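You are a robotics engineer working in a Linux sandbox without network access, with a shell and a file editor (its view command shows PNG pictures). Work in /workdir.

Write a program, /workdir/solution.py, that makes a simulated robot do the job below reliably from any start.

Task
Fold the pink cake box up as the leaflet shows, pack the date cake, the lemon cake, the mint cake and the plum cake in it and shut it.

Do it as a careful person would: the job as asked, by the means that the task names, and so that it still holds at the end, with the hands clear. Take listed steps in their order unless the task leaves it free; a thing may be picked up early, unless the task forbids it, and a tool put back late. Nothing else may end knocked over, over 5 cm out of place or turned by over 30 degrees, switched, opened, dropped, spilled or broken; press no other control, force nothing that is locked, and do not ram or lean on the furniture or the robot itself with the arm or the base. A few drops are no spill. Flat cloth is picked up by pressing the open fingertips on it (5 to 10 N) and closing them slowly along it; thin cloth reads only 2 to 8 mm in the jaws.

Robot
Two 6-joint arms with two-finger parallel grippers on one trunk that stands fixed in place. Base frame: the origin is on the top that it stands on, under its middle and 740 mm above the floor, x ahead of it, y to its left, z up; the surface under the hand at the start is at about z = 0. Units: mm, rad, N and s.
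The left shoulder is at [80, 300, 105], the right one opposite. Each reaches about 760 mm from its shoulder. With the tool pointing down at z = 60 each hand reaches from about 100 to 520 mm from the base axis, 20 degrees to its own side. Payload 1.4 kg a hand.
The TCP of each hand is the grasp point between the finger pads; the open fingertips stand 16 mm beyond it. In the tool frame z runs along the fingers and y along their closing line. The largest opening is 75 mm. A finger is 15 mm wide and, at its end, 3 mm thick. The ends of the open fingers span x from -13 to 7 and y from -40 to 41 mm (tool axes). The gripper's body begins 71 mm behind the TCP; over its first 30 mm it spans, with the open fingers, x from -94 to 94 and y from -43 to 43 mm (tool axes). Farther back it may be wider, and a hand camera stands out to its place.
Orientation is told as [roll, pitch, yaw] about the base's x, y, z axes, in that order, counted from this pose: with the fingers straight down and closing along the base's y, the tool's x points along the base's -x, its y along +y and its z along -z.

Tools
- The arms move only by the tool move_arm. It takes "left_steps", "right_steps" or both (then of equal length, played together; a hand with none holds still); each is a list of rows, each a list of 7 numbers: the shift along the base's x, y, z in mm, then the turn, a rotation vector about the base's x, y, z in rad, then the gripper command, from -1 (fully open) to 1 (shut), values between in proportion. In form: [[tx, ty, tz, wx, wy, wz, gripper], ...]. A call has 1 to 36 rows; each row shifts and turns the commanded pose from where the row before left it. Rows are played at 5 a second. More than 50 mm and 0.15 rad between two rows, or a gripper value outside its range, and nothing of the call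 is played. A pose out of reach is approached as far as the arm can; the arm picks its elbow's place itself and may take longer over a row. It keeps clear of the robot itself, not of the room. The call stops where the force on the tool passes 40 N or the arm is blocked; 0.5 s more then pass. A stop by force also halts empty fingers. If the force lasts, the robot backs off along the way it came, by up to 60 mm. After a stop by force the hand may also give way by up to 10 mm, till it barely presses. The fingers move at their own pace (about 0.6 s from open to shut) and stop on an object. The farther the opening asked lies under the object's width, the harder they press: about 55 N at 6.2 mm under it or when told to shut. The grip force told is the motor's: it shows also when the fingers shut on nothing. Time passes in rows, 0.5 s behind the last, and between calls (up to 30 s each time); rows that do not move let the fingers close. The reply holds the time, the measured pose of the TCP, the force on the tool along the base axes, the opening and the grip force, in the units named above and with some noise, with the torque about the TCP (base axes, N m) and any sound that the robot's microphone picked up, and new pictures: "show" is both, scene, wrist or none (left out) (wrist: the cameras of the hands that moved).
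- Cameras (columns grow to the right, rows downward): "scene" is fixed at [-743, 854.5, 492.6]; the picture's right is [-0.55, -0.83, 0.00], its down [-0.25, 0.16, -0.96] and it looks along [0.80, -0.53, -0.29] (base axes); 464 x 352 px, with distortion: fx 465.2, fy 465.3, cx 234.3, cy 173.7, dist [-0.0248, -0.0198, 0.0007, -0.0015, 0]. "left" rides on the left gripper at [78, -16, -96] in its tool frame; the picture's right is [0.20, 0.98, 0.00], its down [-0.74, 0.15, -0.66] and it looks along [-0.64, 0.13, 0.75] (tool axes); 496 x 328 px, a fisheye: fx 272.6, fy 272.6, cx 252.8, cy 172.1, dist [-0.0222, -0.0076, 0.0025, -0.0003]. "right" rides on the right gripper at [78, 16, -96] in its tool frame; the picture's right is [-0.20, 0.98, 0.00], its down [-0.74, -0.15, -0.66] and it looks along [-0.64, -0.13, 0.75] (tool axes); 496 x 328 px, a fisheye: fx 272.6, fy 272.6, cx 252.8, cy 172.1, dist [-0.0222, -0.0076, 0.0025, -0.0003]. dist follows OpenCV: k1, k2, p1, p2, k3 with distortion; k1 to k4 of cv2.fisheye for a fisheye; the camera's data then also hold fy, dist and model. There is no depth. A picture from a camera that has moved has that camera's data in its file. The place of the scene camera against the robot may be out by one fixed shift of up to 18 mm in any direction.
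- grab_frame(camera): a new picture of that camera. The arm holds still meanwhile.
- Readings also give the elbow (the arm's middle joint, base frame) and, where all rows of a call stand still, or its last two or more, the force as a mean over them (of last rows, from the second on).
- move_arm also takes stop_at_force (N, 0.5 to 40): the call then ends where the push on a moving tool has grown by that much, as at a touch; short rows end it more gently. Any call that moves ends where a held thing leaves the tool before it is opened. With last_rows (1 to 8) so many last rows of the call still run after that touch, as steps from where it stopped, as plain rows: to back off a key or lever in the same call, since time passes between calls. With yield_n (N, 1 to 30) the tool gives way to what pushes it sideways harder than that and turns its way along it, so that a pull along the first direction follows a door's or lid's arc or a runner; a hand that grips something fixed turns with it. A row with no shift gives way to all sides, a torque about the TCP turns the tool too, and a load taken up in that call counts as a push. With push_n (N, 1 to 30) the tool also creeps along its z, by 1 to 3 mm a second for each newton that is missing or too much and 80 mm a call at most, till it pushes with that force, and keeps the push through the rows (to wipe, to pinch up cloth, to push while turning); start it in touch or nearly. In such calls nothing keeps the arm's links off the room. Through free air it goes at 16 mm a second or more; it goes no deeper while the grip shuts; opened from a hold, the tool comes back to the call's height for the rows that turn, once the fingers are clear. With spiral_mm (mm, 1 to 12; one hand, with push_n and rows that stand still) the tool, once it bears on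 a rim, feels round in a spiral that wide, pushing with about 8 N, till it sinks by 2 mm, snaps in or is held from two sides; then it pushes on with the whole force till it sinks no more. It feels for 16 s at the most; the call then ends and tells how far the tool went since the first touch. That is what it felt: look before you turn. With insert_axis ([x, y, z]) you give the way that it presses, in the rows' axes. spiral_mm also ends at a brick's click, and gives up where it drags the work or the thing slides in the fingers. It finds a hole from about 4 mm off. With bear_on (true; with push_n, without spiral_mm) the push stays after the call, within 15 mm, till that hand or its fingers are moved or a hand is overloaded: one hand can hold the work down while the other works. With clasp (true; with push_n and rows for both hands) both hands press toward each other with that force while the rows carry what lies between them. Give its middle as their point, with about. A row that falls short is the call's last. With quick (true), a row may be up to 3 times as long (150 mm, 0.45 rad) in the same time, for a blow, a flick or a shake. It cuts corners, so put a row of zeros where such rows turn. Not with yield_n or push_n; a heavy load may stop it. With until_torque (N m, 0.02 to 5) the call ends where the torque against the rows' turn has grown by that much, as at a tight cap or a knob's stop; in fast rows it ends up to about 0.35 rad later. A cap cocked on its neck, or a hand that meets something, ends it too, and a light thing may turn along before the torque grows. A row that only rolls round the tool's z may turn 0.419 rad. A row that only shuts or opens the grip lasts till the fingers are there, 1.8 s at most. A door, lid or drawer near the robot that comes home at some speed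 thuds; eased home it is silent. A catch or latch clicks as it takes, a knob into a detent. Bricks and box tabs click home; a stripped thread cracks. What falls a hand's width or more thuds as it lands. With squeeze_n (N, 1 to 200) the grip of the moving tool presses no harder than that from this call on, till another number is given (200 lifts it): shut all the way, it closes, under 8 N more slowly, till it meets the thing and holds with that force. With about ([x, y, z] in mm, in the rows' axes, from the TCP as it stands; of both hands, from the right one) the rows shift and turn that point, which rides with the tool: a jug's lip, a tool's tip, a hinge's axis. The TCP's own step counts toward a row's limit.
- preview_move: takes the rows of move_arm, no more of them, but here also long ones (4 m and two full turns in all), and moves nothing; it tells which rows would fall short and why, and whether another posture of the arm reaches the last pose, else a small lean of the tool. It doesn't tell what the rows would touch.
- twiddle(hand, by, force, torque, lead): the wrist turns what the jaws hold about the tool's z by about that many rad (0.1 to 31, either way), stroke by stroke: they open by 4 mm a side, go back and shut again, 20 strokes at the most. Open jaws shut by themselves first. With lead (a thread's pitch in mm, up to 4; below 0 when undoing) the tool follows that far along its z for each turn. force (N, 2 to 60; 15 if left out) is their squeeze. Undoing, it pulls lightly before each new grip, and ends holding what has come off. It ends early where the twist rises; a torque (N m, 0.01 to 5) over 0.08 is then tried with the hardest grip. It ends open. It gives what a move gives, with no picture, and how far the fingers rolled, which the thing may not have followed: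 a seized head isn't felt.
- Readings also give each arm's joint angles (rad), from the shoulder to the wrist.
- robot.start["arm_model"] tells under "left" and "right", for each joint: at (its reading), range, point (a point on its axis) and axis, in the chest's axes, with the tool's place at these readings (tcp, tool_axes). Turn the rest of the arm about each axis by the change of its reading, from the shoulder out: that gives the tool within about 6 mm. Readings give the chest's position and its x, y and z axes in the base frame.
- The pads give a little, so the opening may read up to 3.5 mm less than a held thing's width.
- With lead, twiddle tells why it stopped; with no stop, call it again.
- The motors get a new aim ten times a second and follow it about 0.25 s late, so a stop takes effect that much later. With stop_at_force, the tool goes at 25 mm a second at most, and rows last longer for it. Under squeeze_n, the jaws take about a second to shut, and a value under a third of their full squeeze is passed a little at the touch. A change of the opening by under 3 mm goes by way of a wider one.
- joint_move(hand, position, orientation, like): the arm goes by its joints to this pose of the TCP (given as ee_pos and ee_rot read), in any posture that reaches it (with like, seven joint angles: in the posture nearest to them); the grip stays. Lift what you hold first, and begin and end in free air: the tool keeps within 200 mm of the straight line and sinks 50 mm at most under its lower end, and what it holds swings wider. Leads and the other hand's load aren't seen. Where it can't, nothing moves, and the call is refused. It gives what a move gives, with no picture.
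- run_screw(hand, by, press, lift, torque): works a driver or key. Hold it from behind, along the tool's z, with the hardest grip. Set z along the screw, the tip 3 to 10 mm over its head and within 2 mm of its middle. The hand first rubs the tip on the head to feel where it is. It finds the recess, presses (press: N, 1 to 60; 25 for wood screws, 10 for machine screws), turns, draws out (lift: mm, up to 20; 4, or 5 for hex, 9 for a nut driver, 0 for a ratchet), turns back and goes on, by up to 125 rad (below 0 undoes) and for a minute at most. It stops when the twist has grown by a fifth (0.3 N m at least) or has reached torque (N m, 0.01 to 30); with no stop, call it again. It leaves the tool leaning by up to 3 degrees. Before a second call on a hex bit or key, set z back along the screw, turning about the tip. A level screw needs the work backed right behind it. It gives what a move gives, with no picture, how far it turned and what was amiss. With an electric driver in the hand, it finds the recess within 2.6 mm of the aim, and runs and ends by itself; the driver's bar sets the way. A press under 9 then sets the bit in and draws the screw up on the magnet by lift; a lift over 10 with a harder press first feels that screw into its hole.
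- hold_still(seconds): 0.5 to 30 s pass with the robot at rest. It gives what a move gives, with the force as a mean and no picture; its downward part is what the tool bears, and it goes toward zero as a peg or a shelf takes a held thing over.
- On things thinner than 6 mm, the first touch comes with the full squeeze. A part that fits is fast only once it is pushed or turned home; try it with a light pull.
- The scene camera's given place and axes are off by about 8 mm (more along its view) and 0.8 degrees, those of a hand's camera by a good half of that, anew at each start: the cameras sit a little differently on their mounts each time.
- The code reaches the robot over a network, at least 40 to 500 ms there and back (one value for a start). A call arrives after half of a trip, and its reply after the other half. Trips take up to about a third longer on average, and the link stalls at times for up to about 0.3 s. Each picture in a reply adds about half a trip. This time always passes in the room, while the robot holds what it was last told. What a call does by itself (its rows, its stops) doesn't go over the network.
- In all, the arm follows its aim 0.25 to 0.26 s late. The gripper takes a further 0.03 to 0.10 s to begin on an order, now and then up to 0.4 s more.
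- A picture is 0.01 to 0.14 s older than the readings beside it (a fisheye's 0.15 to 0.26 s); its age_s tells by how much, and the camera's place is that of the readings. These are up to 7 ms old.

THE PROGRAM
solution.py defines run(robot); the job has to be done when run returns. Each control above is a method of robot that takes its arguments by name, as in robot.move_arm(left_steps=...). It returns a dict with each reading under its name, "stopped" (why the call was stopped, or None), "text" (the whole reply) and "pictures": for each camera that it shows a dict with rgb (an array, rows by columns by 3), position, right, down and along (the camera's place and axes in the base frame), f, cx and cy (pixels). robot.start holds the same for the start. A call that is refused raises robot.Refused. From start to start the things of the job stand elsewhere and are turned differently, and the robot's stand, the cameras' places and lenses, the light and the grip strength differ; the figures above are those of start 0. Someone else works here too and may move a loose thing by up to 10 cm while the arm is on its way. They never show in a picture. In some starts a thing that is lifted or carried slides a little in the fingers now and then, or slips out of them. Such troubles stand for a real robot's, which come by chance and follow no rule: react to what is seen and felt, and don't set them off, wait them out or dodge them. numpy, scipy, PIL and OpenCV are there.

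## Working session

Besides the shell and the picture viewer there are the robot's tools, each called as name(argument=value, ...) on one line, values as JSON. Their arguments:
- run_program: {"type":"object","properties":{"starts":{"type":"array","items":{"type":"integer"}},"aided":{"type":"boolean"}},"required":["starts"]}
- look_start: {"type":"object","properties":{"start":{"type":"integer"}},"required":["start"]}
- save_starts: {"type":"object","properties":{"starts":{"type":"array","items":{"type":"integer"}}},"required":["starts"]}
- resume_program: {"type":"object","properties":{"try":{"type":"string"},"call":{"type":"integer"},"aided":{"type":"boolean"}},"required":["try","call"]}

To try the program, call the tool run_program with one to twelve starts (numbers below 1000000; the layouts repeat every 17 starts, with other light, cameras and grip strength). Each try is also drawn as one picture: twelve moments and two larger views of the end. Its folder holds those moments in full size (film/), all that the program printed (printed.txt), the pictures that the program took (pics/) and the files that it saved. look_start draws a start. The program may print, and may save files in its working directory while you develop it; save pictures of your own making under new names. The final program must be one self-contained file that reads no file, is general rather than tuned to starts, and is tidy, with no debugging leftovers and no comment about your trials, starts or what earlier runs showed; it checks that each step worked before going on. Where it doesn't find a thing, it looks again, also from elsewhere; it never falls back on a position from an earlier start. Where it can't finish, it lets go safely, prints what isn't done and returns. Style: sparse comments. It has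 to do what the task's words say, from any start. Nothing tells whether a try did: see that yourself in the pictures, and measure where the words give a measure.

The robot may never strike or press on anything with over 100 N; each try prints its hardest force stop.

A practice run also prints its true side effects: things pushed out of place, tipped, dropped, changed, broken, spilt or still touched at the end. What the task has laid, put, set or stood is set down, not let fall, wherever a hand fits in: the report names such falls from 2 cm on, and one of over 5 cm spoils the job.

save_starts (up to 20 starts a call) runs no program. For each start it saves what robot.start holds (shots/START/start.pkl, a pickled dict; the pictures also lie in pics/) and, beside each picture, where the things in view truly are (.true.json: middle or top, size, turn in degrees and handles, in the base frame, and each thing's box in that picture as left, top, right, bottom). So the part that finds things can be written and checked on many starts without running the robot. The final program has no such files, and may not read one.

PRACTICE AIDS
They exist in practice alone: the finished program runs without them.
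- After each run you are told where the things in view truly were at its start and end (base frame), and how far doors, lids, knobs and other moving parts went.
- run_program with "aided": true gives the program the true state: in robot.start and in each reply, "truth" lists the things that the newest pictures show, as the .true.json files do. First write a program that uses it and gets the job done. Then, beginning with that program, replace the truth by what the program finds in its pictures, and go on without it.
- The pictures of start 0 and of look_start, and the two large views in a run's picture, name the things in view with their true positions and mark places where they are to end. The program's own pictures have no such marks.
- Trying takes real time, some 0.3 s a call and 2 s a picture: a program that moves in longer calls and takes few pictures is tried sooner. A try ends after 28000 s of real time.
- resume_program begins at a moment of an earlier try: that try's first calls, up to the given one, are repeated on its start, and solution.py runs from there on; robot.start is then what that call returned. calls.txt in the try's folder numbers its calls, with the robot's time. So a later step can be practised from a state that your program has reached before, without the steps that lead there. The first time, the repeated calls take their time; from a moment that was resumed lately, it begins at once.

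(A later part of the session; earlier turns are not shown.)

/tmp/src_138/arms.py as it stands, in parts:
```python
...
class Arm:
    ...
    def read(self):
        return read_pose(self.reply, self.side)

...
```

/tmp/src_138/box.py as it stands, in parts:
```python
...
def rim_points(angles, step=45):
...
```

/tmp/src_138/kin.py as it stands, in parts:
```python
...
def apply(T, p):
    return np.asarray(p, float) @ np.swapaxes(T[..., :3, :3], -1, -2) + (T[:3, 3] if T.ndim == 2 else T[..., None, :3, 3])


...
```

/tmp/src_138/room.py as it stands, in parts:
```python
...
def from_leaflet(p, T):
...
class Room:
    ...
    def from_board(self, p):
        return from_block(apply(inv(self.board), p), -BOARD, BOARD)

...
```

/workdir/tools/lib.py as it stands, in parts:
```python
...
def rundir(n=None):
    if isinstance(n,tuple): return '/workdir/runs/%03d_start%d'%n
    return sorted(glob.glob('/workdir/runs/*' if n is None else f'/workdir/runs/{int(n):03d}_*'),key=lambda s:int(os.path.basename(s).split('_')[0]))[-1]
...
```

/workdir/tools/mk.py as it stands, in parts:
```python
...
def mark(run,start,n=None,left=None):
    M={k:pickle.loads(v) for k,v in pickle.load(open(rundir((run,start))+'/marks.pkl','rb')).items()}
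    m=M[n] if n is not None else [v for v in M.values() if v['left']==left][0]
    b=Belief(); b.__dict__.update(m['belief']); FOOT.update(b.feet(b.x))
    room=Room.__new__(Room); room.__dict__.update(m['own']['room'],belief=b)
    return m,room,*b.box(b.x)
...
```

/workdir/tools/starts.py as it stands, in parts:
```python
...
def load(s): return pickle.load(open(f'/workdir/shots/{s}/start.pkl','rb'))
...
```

View /workdir/runs/138_start357/film.png

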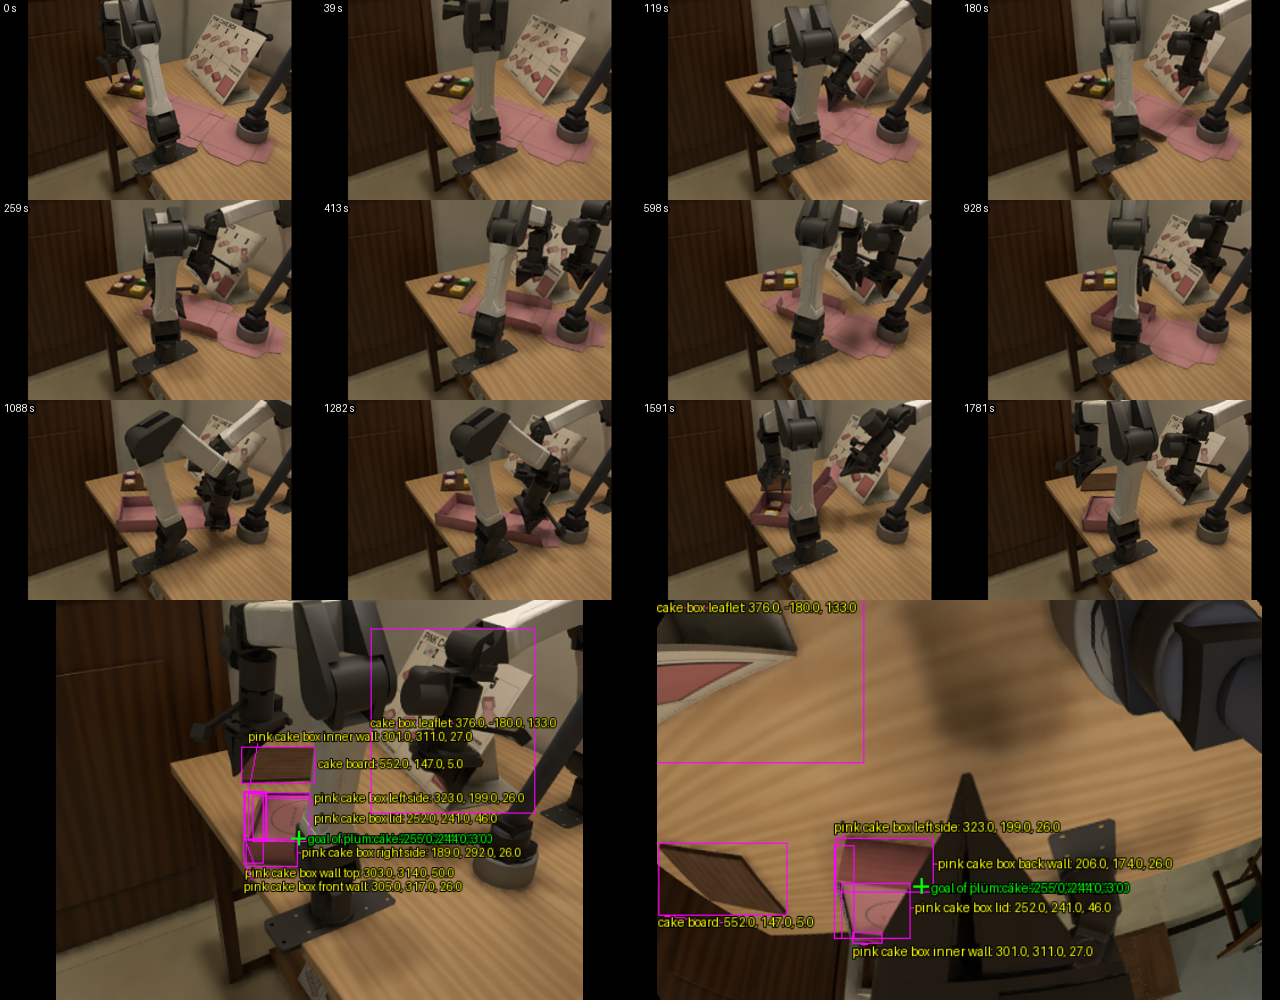

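```bash
cd /workdir && cat src/room.py src/plan.py
```

```text
# Spheres that cover the hand (x, y, z, radius in the tool's frame; last column: which finger it rides on)
HAND_SPHERES = np.array(
    [(x, f * y, z, r, f) for f in (1, -1) for x, y, z, r in (
        (0, 2, 11, 5), (-7, 3, -1, 11), (-4, 6, -20, 11), (-28, 5, -22, 12), (-4, 9, -44, 14), (-54, 10, -51, 19))]
    + [(x, y, -80, 26, 0) for x in (-12, -72) for y in (-22, 22)]
    + [(-44, 0, -125, 38, 0), (20, 0, -108, 12, 0), (48, 0, -102, 14, 0)], float)
ARM_RADII = vec(34, 34, 36, 49, 42, 32, 32, 42, 42, 43)
RADII = np.r_[HAND_SPHERES[:, 3], 19, ARM_RADII]
WARY_RADII = RADII + np.r_[np.zeros(len(RADII) - 10), 6, 6, 8, 12, 26, 15, 8, 4, 0, 0]
FINGERS = 12


def hand_spheres(T, opening, sign=0):
    local = np.vstack([HAND_SPHERES, (78, -16 * sign, -96, 0, 0)])
    local = local[:, :3] + Y * local[:, 4:] * np.asarray(opening, float)[..., None, None] / 2
    return local @ np.swapaxes(T[..., :3, :3], -1, -2) + T[..., None, :3, 3]


def spheres(side, q, opening):
    """Middles of the spheres that cover an arm; the first FINGERS of them are the fingers."""
    T, points, axes = forward(side, q)
    _, shoulder, elbow, wrist, hand, _ = np.moveaxis(points, -2, 0)
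    fore = (wrist - elbow) / np.hypot(FORE, FORE_RISE)
    knee = elbow + 60 * fore + 45 * np.cross(fore, axes[..., 1, :])
    links = ([shoulder + s * (elbow - shoulder) for s in (0.3, 0.52, 0.74, 1)] + [knee + s * (wrist - knee) for s in (0, 0.35, 0.65, 1)]
             + [hand, hand + 68 * SIGN[side] * axes[..., 4, :]])
    return np.concatenate([hand_spheres(T, opening, SIGN[side]), np.stack(links, -2)], -2)


def from_segment(p, a, b):
    s = np.clip(dot(p - a, b - a) / dot(b - a, b - a), 0, 1)
    return norm(p - a - s[..., None] * (b - a))


def from_block(p, low, high):
    d = np.array([np.maximum(low[i] - p[..., i], p[..., i] - high[i]) for i in range(3)])
    return np.sqrt((np.maximum(d, 0) ** 2).sum(0)) + np.minimum(d.max(0), 0)


def from_stand(p):
    """Distance from the mast and the arms' feet."""
    parts = [from_segment(p, vec(0, 0, 0), vec(0, 0, 45)) - 46, from_segment(p, vec(0, 0, 60), vec(-230, 0, 700)) - 26]
    return np.min(parts + [from_segment(p, foot * (1, 1, 0), foot) - 46 for foot in FOOT.values()], 0)


STAND_BALLS = np.vstack([np.linspace((0, 0, 0, 46), (0, 0, 40, 40), 3), np.linspace((0, 0, 60, 26), (-115, 0, 380, 26), 10)]
                        + [np.linspace((*foot[:2], 0, 55), (*foot, 50), 3) for foot in FOOT.values()])


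def from_body(p):
    """Distance from the zone round the stand that the robot keeps its hands out of."""
    p = np.stack([p[..., 0], np.abs(p[..., 1]), p[..., 2]], -1)
    return np.min([from_segment(p, vec(0, 0, 0), vec(0, 0, 45)) - 54, from_segment(p, vec(0, 0, 60), vec(-230, 0, 700)) - 36,
                   from_segment(p, vec(60, 300, 0), vec(60, 300, 100)) - 71, from_block(p, vec(-140, 195, 0), vec(94, 405, 43)) - 8], 0)


LEAFLET = vec(210, 96.5, 265)
RIDGE = 48.0


def from_leaflet(p, T):
    x, y, z = np.moveaxis(apply(inv(T), p), -1, 0)
    section, ridge = np.stack([y, z], -1), vec(RIDGE, LEAFLET[2] + 15)
    d = np.minimum(*(from_segment(section, vec(s * LEAFLET[1], 0), ridge) for s in (1, -1)))
    d = np.where(z < np.interp(y, [-LEAFLET[1], RIDGE, LEAFLET[1]], [0, ridge[1], 0]), -d, d)
    aside = np.abs(x) - LEAFLET[0]
    return np.hypot(np.maximum(d, 0), np.maximum(aside, 0)) + np.minimum(np.maximum(d, aside), 0)


def from_panels(p, angles, names):
    """Distance of points in the box's frame from the named panels."""
    frames = panel_frames(angles)
    d = np.full(p.shape[:-1], np.inf)
    for name in names:
        outline = np.array(PANELS[name][3])
        d = np.minimum(d, from_block(apply(inv(frames[name]), p), vec(*outline.min(0), 0), vec(*outline.max(0), CARD)))
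    return d


def between_arms(a, b):
    """Least clearance of an arm's spheres in each of its postures a from the other arm's in all of its postures b."""
    points = a.reshape(-1, 3)
    d = np.min([(cdist(balls, points) - WARY_RADII[:, None]).min(0) for balls in b.reshape(-1, len(RADII), 3)], 0)
    return (d.reshape(a.shape[:-1]) - WARY_RADII).min(-1)


BOARD, CAKE = vec(85, 85, 9), vec(26, 26, 22)
CORNERS = np.array([(1, 1, 0), (-1, 1, 0), (-1, -1, 0), (1, -1, 0)], float)


def apart(A, B, half):
    """How far the corners of a square lie apart in two poses."""
    return norm(apply(A, half * CORNERS) - apply(B, half * CORNERS)).max()


def from_cakes(p, cakes):
    return np.min([np.full(p.shape[:-1], np.inf), *(from_block(apply(inv(C), p), -CAKE, CAKE) for C in cakes)], 0)


class Room:
    """What stands on the table. Half planes bound the table, the air free for the arms and the firm ground for a fingertip."""

    def __init__(self, things, belief, hands):
        self.leaflet, self.board, self.cakes = things['leaflet'], things['board'], {name: things[name] for name in FLAVOURS}
        self.belief, self.home, blank = belief, self.board, belief.box(belief.x)[0]
        feet = [foot + 55 * CORNERS for foot in (*FOOT.values(), 0 * X)]
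        ground = np.vstack([apply(self.leaflet, CORNERS * LEAFLET), apply(self.board, CORNERS * BOARD), apply(blank, CORNERS * 130), things['table'], *feet])
        self.ground = ground[:, :2]
        self.table, self.air = (ConvexHull(p[:, :2]).equations for p in (ground, np.vstack([ground, apply(blank, CORNERS * 230), apply(self.board, CORNERS * 125), hands])))
        self.firm = self.table - (0, 0, 25)

    @staticmethod
    def beyond(p, edges):
        return reduce(np.maximum, (a * p[..., 0] + b * p[..., 1] + c for a, b, c in edges))

    def move_board(self, T):
        self.cakes = {name: T @ inv(self.board) @ C if C[2, 3] > 5 else C for name, C in self.cakes.items()}
        self.board = T

    def from_board(self, p):
        return from_block(apply(inv(self.board), p), -BOARD, BOARD)

    def from_goods(self, p):
        d = np.full(p.shape[:-1], 50.0)
        low = p[..., 2] < 100
        d[low] = np.minimum(self.from_board(p[low]), from_cakes(p[low], self.cakes.values()))
        return np.maximum(d, p[..., 2] - BOARD[2] - CAKE[2])

    def gaps(self, P, busy=False):
        """Clearances of an arm's spheres from each kind of thing, the board and its cakes last; busy fingers may touch the table."""
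        parts = ((lambda p: from_leaflet(p, self.leaflet) - 10, slice(None)), (lambda p: 55 - self.beyond(p, self.air), slice(None)),
                 (from_body, slice(-10)), (from_stand, slice(-7, None)), (lambda p: p[..., 2], slice(FINGERS * busy, None)), (self.from_goods, slice(-10)))
        return [(distance(P[..., part, :]) - RADII[part]).min(-1) for distance, part in parts]

    def for_box(self, B, points):
        """Least clearance of the box; flat card slides under the stand and may overhang a little."""
        p = apply(B, points)
        d = np.minimum(np.minimum(from_leaflet(p, self.leaflet) - 4, self.from_goods(p) - 8), 70 - self.beyond(p, self.table))
        return np.minimum(d, np.where(points[:, 2] > 5, from_stand(p), np.inf)).min(-1)


class Task:
    """A piece of work on the box: ways for the working hand to choose from, and spots where the other may hold it down."""

    def __init__(self, ways, states, spots=None, press=(0, 0, -12), spot_costs=0.0):
        self.ways, self.states, self.spots, self.press, self.spot_costs = ways, states, spots, vec(*press), spot_costs
        self.helpers, self.sides, self.keep_free = [], SIGN, []
        self.points = np.unique(np.vstack([rim_points(angles) for angles in states]), axis=0)

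    def room_at(self, room, B):
        p = apply(B, self.points[self.points[:, 2] > 20])
        return np.min([room.for_box(B, self.points), *(norm(p - ball[:3]).min(-1, initial=np.inf) - ball[3] for ball in self.keep_free)], 0)


def ease(room, side, T, openings, forces, at_cakes=False):
    """How well (mm) an arm gets through rows of poses while it exerts the forces; its spheres, as they stand and as commanded."""
    q, reach = inverse(side, T)
    margin, P = 200 * reach.min(-1), np.zeros(T.shape[:-2] + (2, len(RADII), 3))
    ok = margin > 0
    if ok.any():
        q, T = q[ok], T[ok]
        tips = T[..., :3, 3] + T[..., :3, :3] @ TIP
        J = jacobian(side, q, tips)[..., :3]
        bend = dot(J, np.broadcast_to(forces, ok.shape + tips.shape[1:])[ok][..., None, :]) / STIFFNESS
        aim = q + (1 + UNREAD_GIVE) * bend - room.belief.offsets(side)
        real, commanded = spheres(side, q, openings), spheres(side, aim, openings) + RECKONED[side] - FOOT[side]
        P[ok] = np.stack([real, commanded], -3)
        spare = np.minimum(q + bend - Q_LO, Q_HI - q - bend).min(-1)
        margin[ok] = np.min([200 * reach[ok], 200 * spare + 15, 300 * (0.44 - np.hypot(bend[..., 1:4].sum(-1), bend[..., 4])),
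                             3 * (98 - norm((J * bend[..., None]).sum(-2))), *room.gaps(real, True)[:-1 if at_cakes else None],
                             (from_body(commanded[..., :-10, :]) - RADII[:-10]).min(-1) - 3,
                             np.where(tips[..., 2] < 10, -room.beyond(tips, room.firm), np.inf)], (0, -1))
    return margin, P


def way_ease(room, side, B, way, at_cakes=False):
    keys = way.keys()
    forces = np.array([w['force'] for w in keys.points])
    return ease(room, side, B[..., None, :, :] @ keys.poses(), keys.openings(), forces @ np.swapaxes(B[..., :3, :3], -1, -2), at_cakes)


def pointing(side, p, tilt, sway=0, roll=0):
    """Tool poses with the fingertip at points p, tilted away from the arm's foot and swayed sideways (degrees)."""
    out = p - FOOT[side]
    T = flat(0, 0, np.arctan2(out[..., 1], out[..., 0]))
    turns = Rotation.from_euler('YXZ', np.stack(np.broadcast_arrays(-tilt, sway, roll), -1), degrees=True)
    T[..., :3, :3], T[..., :3, 3] = T[..., :3, :3] @ turns.as_matrix() @ DOWN, p
    return T @ pose(-TIP)


HOLDS = [(tilt, sway, roll) for tilt in (14, 27, 38, 0, -12) for sway in (0, 20, -20) for roll in (0, 80, -80)]
ENOUGH = 25.0


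def best_hold(room, side, B, task, other):
    """The best pose in which an arm holds the box down beside the other arm's spheres."""
    T = np.concatenate([pointing(side, apply(B, task.spots), *hold) for hold in HOLDS])
    above = pose(60 * Z) @ T
    margin, P = ease(room, side, np.stack([T, above], 1), 0, vec(B[:3, :3] @ task.press, 0 * Z))
    ok = margin > 0
    if not ok.any():
        return margin.max(), None
    T, P, lifted, margin = T[ok], P[ok, 0], P[ok, 1, 0], margin[ok]
    margin = np.min([margin, between_arms(P, other).min(-1), between_arms(lifted, other[0, 0])], 0)
    local = apply(inv(B), P[:, 0])
    for angles in task.states:
        margin = np.minimum(margin, (from_panels(local, angles, raised_panels(angles)) - RADII).min(-1) + 8)
    awkward = np.concatenate([np.full(len(task.spots), ((tilt - 10) / 10) ** 2 + abs(sway) / 7 + abs(roll) / 50) + task.spot_costs
                              for tilt, sway, roll in HOLDS])[ok]
    best = np.argmax(np.minimum(margin, ENOUGH) - awkward)
    return margin[best], T[best]


def best_help(room, side, B, ways, other):
    """The best of the ways in which an arm may lend a hand beside the other arm's spheres."""
    margin, P = ease(room, side, B @ np.array([way.poses() for way in ways]), 0, 0 * Z)
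    ok = margin > 0
    margin[ok] = np.minimum(margin[ok], between_arms(P[ok, :, 0], other[:, 0]).min(-1) + 5)
    best = np.argmax(np.minimum(margin, ENOUGH) - np.array([way.cost for way in ways]) + 100 * (margin > 0) + 100 * ok)
    return margin[best], ways[best]


def options(room, B, task):
    """For each place of the box, the scores of all (side, way) pairs."""
    clear = task.room_at(room, B) + 8
    scores = np.full((len(B), 2, len(task.ways)), -np.inf)
    for i, side in enumerate(SIGN):
        limit = clear
        if task.spots is not None:
            far = norm((apply(B, task.spots) - FOOT[OTHER[side]])[..., :2])
            limit = np.minimum(clear, np.minimum(610 - far, far - 140).max(-1))
        ok = (limit > 0) & (side in task.sides)
        for k, way in enumerate(task.ways):
            scores[ok, i, k] = np.minimum(np.minimum(way_ease(room, side, B[ok], way)[0], limit[ok]), ENOUGH) - way.cost
    return scores


class Plan:
    def __init__(self, score=-np.inf, B=None, side=None, way=None, hold=None):
        self.score, self.B, self.side, self.way, self.hold = score, B, side, way, hold


def plan_at(room, B, task, scores=None, floor=-10.0, tries=8):
    scores = options(room, B[None], task)[0] if scores is None else scores
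    best = Plan()
    for index in np.argsort(-scores, None)[:tries]:
        score, side, way = scores.flat[index], list(SIGN)[index // len(task.ways)], task.ways[index % len(task.ways)]
        if score <= max(best.score, floor, -way.cost):
            continue
        hold = None
        if task.spots is not None:
            worker = way_ease(room, side, B[None], way)[1][0]
            margin, hold = best_help(room, OTHER[side], B, task.helpers, worker) if task.helpers else best_hold(room, OTHER[side], B, task, worker)
            score = min(score, margin - way.cost) if margin > 0 else -np.inf
        if score > best.score:
            best = Plan(score, B, side, way, hold)
    return best


def places_near(B, rng, turning, n=6000):
    """Other places for the box, the nearest first, and the effort to get there."""
    shift = rng.normal(size=(n, 3)) * (1, 1, 0.006 * turning) * rng.uniform(15, 130, (n, 1))
    effort = norm(shift[:, :2]) + 200 * np.abs(shift[:, 2])
    shift, pivot = shift[np.argsort(effort)], pose(-80 * X)
    return B @ pivot @ flat(*shift.T) @ inv(pivot), np.sort(effort)


def plan_elsewhere(room, B, task, rng, angles):
    places, effort = places_near(B, rng, max(angles['side+'], angles['side-']) > 55)
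    ok = np.concatenate([task.room_at(room, some) for some in np.array_split(places, 20)]) > 0
    places, toll = places[ok], effort[ok] / 25
    best, worth = Plan(), -np.inf
    for i in range(0, len(places), 120):
        if worth > ENOUGH - 3 - toll[i] - i * max(len(task.ways), 60) / 2400:
            break
        scores = options(room, places[i:i + 120], task)
        hopes = scores.max((1, 2)) - toll[i:i + 120]
        for k in np.argsort(-hopes)[:5]:
            if hopes[k] > worth and plan_slide(room, B, places[i + k], angles).way:
                plan = plan_at(room, places[i + k], task, scores[k], worth + toll[i + k], 3)
                if plan.score - toll[i + k] > worth:
                    best, worth = plan, plan.score - toll[i + k]
    return best


def slide_path(B0, B1, spot):
    a, b, turn = apply(B0, spot), apply(B1, spot), wrap(heading(B1) - heading(B0))
    s = np.linspace(0, 1, int(norm(b - a) / 25 + abs(turn) / 0.12) + 2)
    return flat(*(a + s[:, None] * (b - a)).T[:2], heading(B0) + s * turn) @ pose(-spot * (1, 1, 0))


DRAG = 10.0


def drag_holds(B, side, angles):
    """Tool poses in the box's frame from which it can be slid: jaws on a raised side, or else fingertips on a flat panel."""
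    grips = [pose(crease(name, along)[:3, 3] + (33 if angles['back'] > 15 else 27) * Z, crease(name)[:3, :3] @ lean(t, flip, pitch)) @ pose(-TIP)
             for name in ('side+', 'side-') if angles[name] > 55
             for along, (t, pitch), flip in product((0, -35, 35), ((4, 0), (4, -20), (4, 20), (4, -38)), (0, 1))]
    if grips:
        return np.array(grips), True
    spots = apply(B, [(x, y, CARD) for x in (40, 0, -40, -180, -216, -255) for y in (0, 35, -35)])
    return inv(B) @ np.concatenate([pointing(side, spots, tilt) for tilt in (14, 27, 0)]), False


def plan_slide(room, B0, B1, angles):
    """An arm and its way to slide the box from one place to another."""
    path, best, wide = slide_path(B0, B1, -40 * X), Plan(), 34 if angles['back'] > 15 else 50
    clear = room.for_box(path, rim_points(angles))
    if clear.min() < min(clear[0], 4) - 2:
        return best
    for side in SIGN:
        local, gripped = drag_holds(path[len(path) // 2], side, angles)
        T = np.concatenate([path @ local[:, None], pose(60 * Z) @ path[[0, -1]] @ local[:, None]], 1)
        margin, P = ease(room, side, T, wide, -DRAG * Z * (not gripped))
        others = [name for name in raised_panels(angles) if not (gripped and ('side' in name or 'ear' in name and angles[name] < 20))]
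        margin = np.minimum(margin, (from_panels(apply(inv(B0), P[:, 0, 0]), angles, others) - RADII).min(-1) + 4)
        scores = np.minimum(margin, ENOUGH) - 10 * (1 + local[:, 2, 2])
        k = scores.argmax()
        if margin[k] > 3 and scores[k] > best.score:
            tips = T[k, :-2, :3, 3] + T[k, :-2, :3, :3] @ TIP
            way = Way(T[k, 0, :3, :3], wide).to(tips[0] + 60 * Z).to(tips[0] + 15 * Z)
            if gripped:
                way.to(tips[0], speed=10).to(opening=12).to(opening=3, shut=True).to().to()
                for tip, R in zip(tips, T[k, :, :3, :3]):
                    way.to(tip + 2 * Z, R=R, speed=12)
                way.to(tips[-1]).to().to(opening=wide, shut=False).to()
            else:
                pull = 0.6 * DRAG * unit(tips[-1] - tips[0])
                way.to(tips[0], -DRAG * Z, speed=6)
                for tip, R in zip(tips[1:], T[k, 1:, :3, :3]):
                    way.to(tip, pull - DRAG * Z, R=R, speed=12)
                way.to(force=pull - DRAG * Z).to(force=-DRAG * Z).to()
            best = Plan(scores[k], B1, side, way.to(tips[-1] + 60 * Z, speed=30))
    return best


def find_route(gaps, start, goal, rng):
    """Postures that lead from start to goal in straight joint moves, as clear of things as can be."""
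    def judge(routes):
        s = np.linspace(0, 1, 11)[:, None]
        q = routes[:, :-1, None] + s * (routes[:, 1:, None] - routes[:, :-1, None])
        q = q.reshape(len(routes), -1, 6)
        away = [norm((q - end) * JOINT_SWEEP)[..., None] for end in (start, goal)]
        need = np.minimum(np.minimum(ends[0] + 0.12 * away[0], ends[1] + 0.12 * away[1]) - 3, ENOUGH)
        return np.maximum(need - gaps(q), 0).max((1, 2)), norm(np.diff(routes, axis=1) * JOINT_SWEEP).sum(-1)

    ends = gaps(np.array([start, goal]))
    best = np.linspace(start, goal, 5)
    lack = judge(best[None])[0][0]
    if lack <= 0:
        return best[[0, -1]], 0
    for spread in 0.25, 0.6, 0.9, 0.4, 0.25, 0.15, 0.08, 0.05:
        noise = rng.normal(size=(70, 5, 6)) * rng.uniform(0, 1, (70, 5, 1)) + rng.normal(size=(70, 1, 6))
        noise[0] = noise[:, 0] = noise[:, -1] = 0
        routes = best + noise * spread * rng.uniform(0.2, 1, (70, 1, 1)) * (0.5, 0.8, 0.8, 0.8, 0.4, 0.5)
        routes[:, 1:-1] = np.clip(routes[:, 1:-1], ROUTE_LO, ROUTE_HI)
        lacks, lengths = judge(routes)
        k = np.argmin(60 * lacks + lengths)
        best, lack = routes[k], lacks[k]
    return best, lack


JOINT_SWEEP = vec(350, 350, 350, 220, 160, 70)
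ROUTE_LO, ROUTE_HI = vec(-2.4, -0.9, 0.55, -0.6, 0.6, -2.0), vec(2.4, 1.6, 2.9, 1.5, 2.55, 2.0)
```

```bash
cd /workdir && cat src/cakes.py
```

```text
SLOTS = np.array([pose((sx * (32 + dx) - 3, sy * (32 + dy), CARD)) for sx, sy, dx, dy in product((1, -1), (1, -1), (0, 6), (0, 6))])
# tilt of the hand; place of the fingertips ahead of the cake's middle and above its bottom
GRIPS = np.array([(0, 0, 7), (12, 2, 8), (22, 3, 9), (30, 4, 9.5), (36, 5, 10), (41, 3, 11), (46, 1, 12), (50, 0, 13), (50, -7, 13), (52, -11, 14)])
GRASPS = np.array([[flat(0, 0, k * np.pi / 2) @ pose((x, 0, z), rot(-tilt * DEG * Y) @ DOWN) @ pose(-TIP) for k in range(4)] for tilt, x, z in GRIPS])
GRIP_COSTS = GRIPS[:, 0] / 10 - np.minimum(GRIPS[:, 1], 0) / 2
SKEWS = vec(0, 8, -8, 15, -15)


def lifted(side, T):
    """Tool poses above grasps; far out they lie nearer to the arm's foot."""
    out, T = (T[..., :3, 3] - FOOT[side]) * (1, 1, 0), T.copy()
    T[..., :3, 3] += 66 * Z - out * np.interp(norm(out), (570, 630), (0, 0.038))[..., None]
    return T


def nearer_side(p):
    return min(SIGN, key=lambda side: norm(p - FOOT[side]))


def turned_like(C, model):
    """The one of a square thing's four like poses that is turned most like the model."""
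    return C @ flat(0, 0, np.round((heading(model) - heading(C)) / (np.pi / 2)) * np.pi / 2)


def under_flaps(C):
    """How far a packed cake reaches to where the lid's wings and flap come down."""
    x, y, _ = apply(C, 22 * CORNERS).T
    return max(x.max() - 64, np.abs(y).max() - 65)


def best_grasps(room, side, places, others):
    """For each place of a cake and each tilt: how easy the best grasp is, and the tool's pose in it."""
    B, angles = room.belief.box(room.belief.x)
    T = places[:, None, None] @ GRASPS
    margin, P = ease(room, side, np.stack([T, lifted(side, T)], -3), 56, 0 * Z, True)
    ok = margin > 0
    P = P[ok][..., 0, :, :]
    gaps = np.min([from_panels(apply(inv(B), P), angles, raised_panels(angles)), from_cakes(P, others), room.from_board(P)], 0) - RADII
    gaps[..., :FINGERS] += 14
    margin[ok] = np.minimum(np.minimum(margin[ok], gaps.min((-1, -2))), ENOUGH)
    return margin.max(-1), np.take_along_axis(T, margin.argmax(-1)[..., None, None, None], 2)[:, :, 0]


def free_spots(room, side, others):
    """Places on the table or the board where an arm can set a cake down for a new grasp."""
    B, angles = room.belief.box(room.belief.x)
    spots = np.array([flat(*FOOT[side][:2], az) @ pose(r * X) for r in range(280, 631, 25) for az in np.arange(-1.6, 1.6, 25 / r)])
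    p = spots[:, :3, 3]
    inset = BOARD[0] - np.abs(apply(inv(room.board), p)).max(-1)
    p[inset > 0, 2] = BOARD[2]
    gaps = [from_panels(apply(inv(B), p), angles, PANELS) - 10, from_cakes(p, others), np.maximum(room.from_board(p), inset + 18), from_body(p),
            from_leaflet(p, room.leaflet), -room.beyond(p, room.firm)]
    return spots[np.min(gaps, 0) > 50]


def plan_carry(room, side, C, places, others, worth):
    """Score, arm, place and the two tool poses with which a cake is best carried to one of the places."""
    if not len(places):
        return -np.inf,
    (here, picks), (there, drops) = (best_grasps(room, side, spots, others) for spots in (C[None], places))
    margin = np.minimum(here, there)
    scores = np.where(margin > 2, np.minimum(margin, 18) - GRIP_COSTS + worth[:, None], -np.inf)
    k, tilt = np.unravel_index(scores.argmax(), scores.shape)
    return scores[k, tilt], side, places[k], picks[0, tilt], drops[k, tilt]


def plan_packing(room, C, others):
    """How a cake gets into the box, or else to a place from where it can; None if it cannot be picked up."""
    slots = room.belief.box(room.belief.x)[0] @ SLOTS
    gap = from_cakes(slots[:, :3, 3], others) - CAKE[0]
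    slots, worth = slots[gap > 2], (2 * np.minimum(gap, 9) - np.abs(SLOTS[:, :2, 3] + (3, 0)).sum(-1) + 66)[gap > 2]
    plans = [plan_carry(room, side, C, slots, others, worth) for side in SIGN]
    if max(plan[0] for plan in plans) < 4 and len(slots):
        ends = {side: best_grasps(room, side, slots, others)[0].max(0) for side in SIGN}
        for side in SIGN:
            spots = free_spots(room, side, [C, *others])
            onward = np.max([np.minimum(best_grasps(room, taker, spots, others)[0], ends[taker]).max(-1) for taker in SIGN], 0)
            worth = np.minimum(onward, 20) - 30 - norm(spots[:, :3, 3] - C[:3, 3]) / 100
            skewed = C @ flat(0, 0, SKEWS * DEG)
            margins = best_grasps(room, side, skewed, others)[0]
            k = np.argmax(np.where(margins > 2, np.minimum(margins, 18) - GRIP_COSTS, -99).max(-1) - np.abs(SKEWS) / 3)
            plans.append(plan_carry(room, side, skewed[k], spots[onward > 6], others, worth[onward > 6]))
    score, *plan = max(plans, key=lambda plan: plan[0])
    return plan if score > -np.inf else None


def pack_task(room, angles):
    """The box has to lie where an arm reaches all its corners, and not in the way to the cakes."""
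    side = nearer_side(room.board[:3, 3])
    ways = []
    for tilt, grasps in zip(GRIPS[:3, 0], GRASPS):
        for grasp in grasps:
            way = Way(grasp[:3, :3], 60)
            for slot, lift in product(SLOTS[::4], (0, 66 * Z)):
                way.to(apply(slot @ grasp, TIP) + lift)
            ways.append(way.offered(tilt))
    task = Task(clear_ways(ways, angles, set(PANELS) - set(carried('lid'))), [angles])
    task.sides = side,
    for C in room.cakes.values():
        q, reach = inverse(side, np.array([pointing(side, apply(C, 10 * Z), tilt) for tilt in range(10, 75, 4)]))
        task.keep_free += list(np.c_[spheres(side, q[np.argmax(reach > 0.08)], WIDE), RADII + 15][FINGERS:])
    return task


POINTINGS = np.array([flat(0, 0, bearing * DEG) @ pose(R=rot(-tilt * DEG * Y) @ rot(roll * DEG * Z) @ DOWN) @ pose(-TIP)
                      for bearing, tilt, roll in product(range(0, 360, 12), (25, 35, 44, 51, 56, 60), (90, -90))])
FINGER_EDGES = np.array(list(product((0, 0.8), (0.2, -0.2), [1]))) @ np.swapaxes(POINTINGS[:, :3, :3], 1, 2)
# least and most overhang of the fingers, their weight on the edge (N), the board's radius of gyration, slants of the force
PUSH, HOOK = (-np.inf, 0.5, 2.1, 100, [0]), (1.4, 2.7, 3.8, 138, [0, 17, -17, 33, -33])


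def board_track(point, force, gyration):
    lever = np.cross(point, force)[2]
    pivot = np.cross(Z, force) * gyration ** 2 / lever
    return np.array([turn_about(pivot, np.sign(lever) * length / norm(point - pivot) * Z) for length in range(0, 91, 15)])


def board_strokes(room, side):
    """Ways in which the shut fingers push the board by an edge, or hook over an edge and draw it; their style is its pose afterwards."""
    def from_things(p):
        return np.minimum(from_panels(apply(inv(B), p), angles, PANELS), from_cakes(p, loose))

    B, angles = room.belief.box(room.belief.x)
    riders, loose = ([C for C in room.cakes.values() if (C[2, 3] > 5) == rides] for rides in (True, False))
    out = unit((room.board[:3, 3] - FOOT[side]) * (1, 1, 0))
    aside, rim = np.cross(Z, out), square(BOARD[0], (-66, -44, -22, 1, 22, 44, 66)) + (3 * Z, 0 * Z)
    for (least, most, weight, gyration, slants), (point, normal) in product((PUSH, HOOK), rim):
        overhang = (FINGER_EDGES @ normal / np.maximum(-FINGER_EDGES[..., 2], 0.01)).max(-1)
        holds = pose(point + 8 * normal) @ POINTINGS[(least < overhang) & (overhang < most)]
        landings = room.board @ pose(9 * normal) @ holds
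        P = hand_spheres(room.board @ holds, 0, SIGN[side])
        gaps = np.minimum(from_cakes(P, riders), room.from_board(P) + 50 * (np.arange(P.shape[1]) < FINGERS)) + 5 - RADII[:-10]
        start = np.minimum(gaps.min(-1), 200 * inverse(side, landings)[1])
        holds, landings, start = holds[start > 1], landings[start > 1], start[start > 1]
        for slant in slants * bool(len(holds)):
            push = -rot(slant * DEG * Z) @ normal
            boards = room.board @ board_track(point, push, gyration)
            T, forces = boards @ holds[:, None], boards[:, :3, :3] @ ((2.5 + 0.7 * weight) * push - weight * Z)
            margin, P = ease(room, side, T[:, :, None], 0, forces[:, None], True)
            margin[margin > 0] = np.minimum(margin[margin > 0], (from_things(P[margin > 0, 0, 0]) - RADII).min(-1))
            margin = np.minimum.accumulate(np.minimum(margin, start[:, None]), -1)
            edge = apply(boards, np.vstack([rim[:, 0], BOARD * CORNERS]))
            around = np.min([from_things(edge) - 15, from_leaflet(edge, room.leaflet) - 30, -30 - room.beyond(edge, room.table)], -1).T
            for last in np.nonzero((margin.max(0) > 1) & np.logical_and.accumulate((around > np.minimum(around[0] - 8, 0)).all(-1)))[0][1:]:
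                k, drift = margin[:, last].argmax(), weight * (3 * out + aside * (aside @ forces[last]))
                yield stroke_way(side, landings[k], T[k, :last + 1], forces).offered(pose(drift) @ boards[last], 3 - min(margin[k, last], 15) / 5)


def stroke_way(side, landing, poses, forces):
    def up(T, height):
        return apply(T, TIP) + height * (Z - 0.27 * unit((T[:3, 3] - FOOT[side]) * (1, 1, 0)))

    way = Way(landing[:3, :3]).to(up(landing, 45)).to(up(landing, 15)).to(up(landing, 0), -1.5 * Z, speed=4)
    for T, force in zip(poses, [forces[0] * (0.4, 0.4, 1), *forces[1:]]):
        way.to(up(T, 0), force, R=T[:3, :3], speed=6)
    return way.to(force=-Z).to(up(poses[-1], 45), speed=15)


def remoteness(side, cakes):
    """How far cakes lie beyond an easy grasp; one that is turned against the arm counts as farther."""
    out = cakes[..., :3, 3] - FOOT[side]
    return np.maximum(norm(out[..., :2]) + 6 * wrap(4 * (heading(cakes) - np.arctan2(out[..., 1], out[..., 0]))) ** 2 - 668, 0)


def misplacement(board, home, bias=0.0):
    """How far the board lies from its place; the bias makes light of its lying too near to the arm, which is easily undone."""
    shift, out = (board - home)[:2, 3], unit((home[:3, 3] - FOOT[nearer_side(home[:3, 3])])[:2])
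    return np.hypot(norm(shift + bias * abs(shift @ out) * out), (1.6 + bias) * wrap(heading(board) - heading(home)) / DEG)


def plan_push(room, side, cost):
    """The stroke that, by itself or with one more, brings the board to where it costs least."""
    def price(way):
        return way.cost + cost(way.style)

    def outlook(way):
        later = copy(room)
        later.move_board(way.style)
        return min(price(way), 8 + 0.15 * price(way) + 0.85 * min(map(price, board_strokes(later, side)), default=np.inf))

    ways, out = list(board_strokes(room, side)), room.board[:3, 3] - FOOT[side]
    if not ways:
        raise Trouble('the cake board cannot be moved')
    return min({*sorted(ways, key=price)[:6], *sorted(ways, key=lambda way: way.style[:3, 3] @ out)[:18:2]}, key=outlook)
```

```bash
cd /workdir && cat tools/mk.py tools/f.sh tools/ed.py; grep -n "def rim_points" -A12 src/*.py; for s in 341 347 349 352 356 362 368 370 371 372 374; do echo "== $s"; grep -E "TROUBLE|END|Not done" runs/138_start$s/printed.txt | cut -c1-150; grep " cake " runs/138_start$s/printed.txt | tail -4 | awk '{printf "%s %s; ", $3, $6} END {print ""}'; done
```

```text
exec(open('/workdir/tools/kept.py').read())
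def mark(run,start,n=None,left=None):
    M={k:pickle.loads(v) for k,v in pickle.load(open(rundir((run,start))+'/marks.pkl','rb')).items()}
    m=M[n] if n is not None else [v for v in M.values() if v['left']==left][0]
    b=Belief(); b.__dict__.update(m['belief']); FOOT.update(b.feet(b.x))
    room=Room.__new__(Room); room.__dict__.update(m['own']['room'],belief=b)
    return m,room,*b.box(b.x)
def widened(rs,room):
    S=[s for s in kept(rs) if s.n<33]
    pts=table_round(room.home,S,room.belief)
    from scipy.spatial import HalfspaceIntersection as HI
    room.table,room.air=(ConvexHull(np.vstack([HI(e,vec(200,-50)).intersections,pts[:,:2]])).equations for e in (room.table,room.air))
    return pts
#!/bin/bash
cd /workdir; cat $(for f in $(cat src/LIB) main; do echo src/$f.py; done) > solution.py; python3 -m py_compile solution.py
def sub(f,*pairs):
    p='/workdir/src/'+f+'.py'; s=open(p).read()
    for a,b in zip(pairs[::2],pairs[1::2]):
        assert s.count(a)==1,(f,s.count(a),a[:80])
        s=s.replace(a,b)
    open(p,'w').write(s)
def cut(f,a,b,new):
    """replace from a up to (not including) b; b None: to the end"""
    p='/workdir/src/'+f+'.py'; s=open(p).read()
    assert s.count(a)==1,(f,s.count(a),a)
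    i=s.index(a); j=len(s) if b is None else s.index(b,i+1)
    open(p,'w').write(s[:i]+new+s[j:])
def add(f,new): open('/workdir/src/'+f+'.py','a').write(new)
src/box.py:49:def rim_points(angles, step=45):
src/box.py-50-    frames, points = panel_frames(angles), []
src/box.py-51-    for name, (*_, outline) in PANELS.items():
src/box.py-52-        corners = np.array([(x, y, CARD / 2) for x, y in outline])
src/box.py-53-        for a, b in zip(corners, np.roll(corners, 1, 0)):
src/box.py-54-            points += list(apply(frames[name], np.linspace(a, b, int(norm(b - a) / step) + 1, endpoint=False)))
src/box.py-55-    return np.unique(np.round(np.array(points) / 4), axis=0) * 4
src/box.py-56-
src/box.py-57-
src/box.py-58-def raised_panels(angles):
src/box.py-59-    return [name for name, F in panel_frames(angles).items() if F[2, 2] < 0.99 or F[2, 3] > 5]
src/box.py-60-
src/box.py-61-
== 341
END all done
date in(-34,-32,0); lemon in(31,-31,-1); mint in(26,32,-1); plum in(-38,33,1); 
== 347
  TROUBLE #440 the box is not seen plainly ['shut', 'after', 'see', 'see']
END all done
date in(-35,39,-1); lemon in(30,26,0); mint in(-35,-23,1); plum in(35,-29,-0); 
== 349
  TROUBLE #400 on the right, the arm would meet the robot's body ['fold_flap', 'pry', 'nudge', 'follow', 'play']
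END all done
date in(-35,-32,0); date in(-30,-22,-1); lemon in(33,-31,-0); plum in(-33,35,-0); 
== 352
END all done
plum in(-35,-32,-0); date in(-35,34,-2); mint in(29,-28,2); plum in(-36,-24,-2); 
== 356
END all done
plum in(-35,-32,-0); lemon in(-32,34,-2); mint in(32,-20,1); plum in(-35,-27,-1); 
== 362
  TROUBLE #284 the right arm was stopped in row 6 (right hand): the arm was blocked (hand on something ou ['fold_flap', 'pry', 'nudge', 'follow', 'pla
  TROUBLE #303 the right arm was stopped in row 6 (right hand): the arm was blocked (hand on something ou ['fold_flap', 'pry', 'nudge', 'follow', 'pla
  TROUBLE #528 the mint cake cannot be reached ['pack', 'bring_nearer']
  TROUBLE #535 the mint cake cannot be reached ['pack', 'bring_nearer']
END all done
date in(16,35,0); lemon in(-36,-30,0); mint in(-41,35,1); plum in(25,-27,2); 
== 368
  TROUBLE #173 the left arm was stopped in row 35 (left hand): the force on the tool passed its limit at  ['fold_ear', 'insist', 'insist', 'follow', '
END all done
lemon in(29,-32,0); lemon in(29,-30,-2); mint in(-38,34,1); plum in(30,27,-4); 
== 370
  TROUBLE #90 the right arm finds no free route ['fold_flap', 'pry', 'nudge', 'approach', 'travel']
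END all done
date in(23,-29,0); lemon in(32,24,-4); mint in(-30,-32,0); plum in(-34,29,1); 
== 371
  TROUBLE #203 on the right, the arm would meet the robot's body ['fold_flap', 'sweep', 'follow', 'play']
  TROUBLE #224 on the right, the arm would meet the robot's body ['fold_flap', 'sweep', 'follow', 'play']
END all done
date in(-35,-32,0); date in(-34,-18,1); lemon in(-34,37,-1); mint in(32,33,-1); 
== 372
END all done
date in(32,-27,-2); lemon in(32,33,-1); mint in(-33,36,-0); plum in(-35,-34,1); 
== 374
  TROUBLE #199 the right arm was stopped in row 1 (left hand): the held thing left the tool; the commande ['fold_front', 'roll_front', 'insist', 'insi
  TROUBLE #352 on the left, the arm would meet the robot's body ['fold_flap', 'pry', 'nudge', 'follow', 'play']
  TROUBLE #371 on the left, the arm would meet the robot's body ['fold_flap', 'pry', 'nudge', 'follow', 'play']
  TROUBLE #457 the left arm was stopped in row 18 (left hand): the force on the tool passed its limit at  ['fold_back', 'insist', 'insist', 'follow', 
END all done
date in(24,36,-0); lemon in(-34,33,-2); mint in(28,-27,0); plum in(-39,-31,0); 
```

```bash
cd /workdir && grep -B8 -A6 "TROUBLE #173" runs/138_start368/printed.txt | cut -c1-200; grep -B5 -A4 "TROUBLE #457" runs/138_start374/printed.txt | cut -c1-200; grep -B12 -A22 "TROUBLE #528" runs/138_start362/printed.txt | cut -c1-160
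cat > /tmp/ov.py <<'E'
exec(open('/workdir/tools/mk.py').read())
import re
for s in 341,347,349,352,356,357,362,368,370,371,372,374:
    M={k:pickle.loads(v) for k,v in pickle.load(open(rundir((138,s))+'/marks.pkl','rb')).items()}
    out=[]
    for n in sorted(M):
        m,room,B,angles=mark(138,s,n=n)
        d=room.from_board(apply(B,rim_points(angles))).min()
        l=from_leaflet(apply(B,rim_points(angles)),room.leaflet).min()
        if d<3 or l<0: out.append((n,round(d),round(l)))
    print(s,len(M),out)
E
timeout 300 python3 /tmp/ov.py
```

```text
  plan fold_ear 0s (279,98,17) left 0 70 160 19 hold [163. -57.]
   #162 see l 0.90 h0.1 (279,97,17)
   #166 see l 0.87 h0.2 (277,98,17) bear+ 95~1
 again fold_ear bear+ #166 t444 cpu57 
DONE fold_ear bear+ #166 t444 cpu57 {'fear+': 67, 'bear+': 95, 'side-': 83, 'fear-': 66, 'bear-': -2}
  plan fold_ear 1s (277,98,17) left 0 -2 160 10 hold [-157.   56.]
   #172 see l 0.76 h0.3 (276,96,17)
   #173 the left upper arm leant on something, up to 23 N stopped in row 35 (left hand): the force on the tool passed its limit at 48 N (the readings are from after the stop) (upper arm on the other a
  TROUBLE #173 the left arm was stopped in row 35 (left hand): the force on the tool passed its limit at  ['fold_ear', 'insist', 'insist', 'follow', 'play']
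   #178 see l 0.12 h6.2 (276,96,17) bear- -2~25
   #180 see l 0.13 h6.2 (276,96,17) bear- -2~25
   #182 see l 0.86 h0.4 (280,27,-17) bear- 34~1
   #184 see l 0.60 h1.3 (280,27,-17)
   #186 see l 0.87 h0.2 (279,27,-17)
  slide (279,27,-17) -> (276,47,-12)
 again fold_back back #448 t1329 cpu213 
  plan fold_back 12s (357,20,-16) left 0 (40, 15) 0 -4 hold [ 48. -25.]
   #453 see l 0.13 h1.9 (357,20,-16)
   #455 see l 0.72 h0.2 (359,20,-15)
   #457 the left forearm leant on something, up to 10 N stopped in row 18 (left hand): the force on the tool passed its limit at 49 N (the readings are from after the stop) (forearm on the robot's bod
  TROUBLE #457 the left arm was stopped in row 18 (left hand): the force on the tool passed its limit at  ['fold_back', 'insist', 'insist', 'follow', 'play']
   #462 see l 0.73 h0.6 (396,10,-14) back 10~2 lid -1~2
   #465 see l 0.90 h0.2 (399,10,-14)
  slide (399,10,-14) -> (373,22,-7)
   #467 see l 0.82 h0.2 (376,21,-8)
  push (610,199,39) -> (601,187,45) at [93. 66.] f [-5.1 -0.8 -3.8] 2 z [ 0.6 -0.1 -0.8] x [ 0.1  1.  -0. ] cost 24>3 19s
  board #508 guess (603,189,44) seen (589,184,45)
   #510 see l 0.00 h5.9 (255,328,89)
   #510 cake mint (659,186,51) z4 
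  push (589,184,45) -> (615,193,46) at [-93.  -1.] f [ 5.   1.2 -3.8] 1 z [ 0.2 -0.6 -0.8] x [-1.  -0.3 -0. ] cost 4>2 17s
  board #517 guess (610,191,46) seen (614,200,53)
   #519 see l 0.00 h6.0 (255,328,89)
   #519 cake mint (679,206,55) z6 
  push (614,200,53) -> (606,200,47) at [-66. -93.] f [-5.1  0.6 -3.8] 2 z [ 0.6 -0.1 -0.8] x [-0.2 -1.  -0. ] cost 4>3 15s
  board #526 guess (607,200,48) seen (590,206,43)
   #528 see l 0.00 h6.0 (255,328,89)
   #528 cake mint (653,203,47) z11 
  TROUBLE #528 the mint cake cannot be reached ['pack', 'bring_nearer']
   #533 see l 0.62 h6.8 (255,328,89)
   #535 see l 0.74 h0.2 (258,328,89)
  TROUBLE #535 the mint cake cannot be reached ['pack', 'bring_nearer']
   #540 see l 0.87 h0.2 (257,328,89)
   #542 see l 0.73 h1.4 (255,328,89)
   #542 cake mint (656,203,46) z8 
   #544 see l 0.64 h0.3 (258,326,88)
  slide (258,326,88) -> (280,320,90)
   #546 see l 0.63 h0.4 (290,317,88)
  plan logged 1s (290,317,88) left 12 25 
  carry mint left (-94,-261,-98) tilt 46
   #548 see l 0.00 h1.7 (290,317,88)
   #548 cake mint (658,203,46) z7 
   #550 stopped in row 6 (left hand): the held thing left the tool
   #553 see l 0.35 h2.1 (290,317,88)
   #553 cake mint (645,205,42) z7 
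 again pack 4 #553 t1694 cpu412 
   #555 see l 0.00 h2.5 (290,317,88)
   #555 cake mint (645,206,44) z13 
  plan logged 0s (290,317,88) left 22 25 
  carry mint left (-94,-261,-98) tilt 46
   #557 see l 0.00 h2.8 (290,317,88)
341 21 []
347 20 []
349 23 []
352 19 []
356 22 []
357 24 [(198, -9, 69), (261, 1, 108)]
362 28 [(32, -3, 73)]
368 22 [(182, 124, -11)]
370 23 []
371 21 []
372 23 []
374 23 []
```

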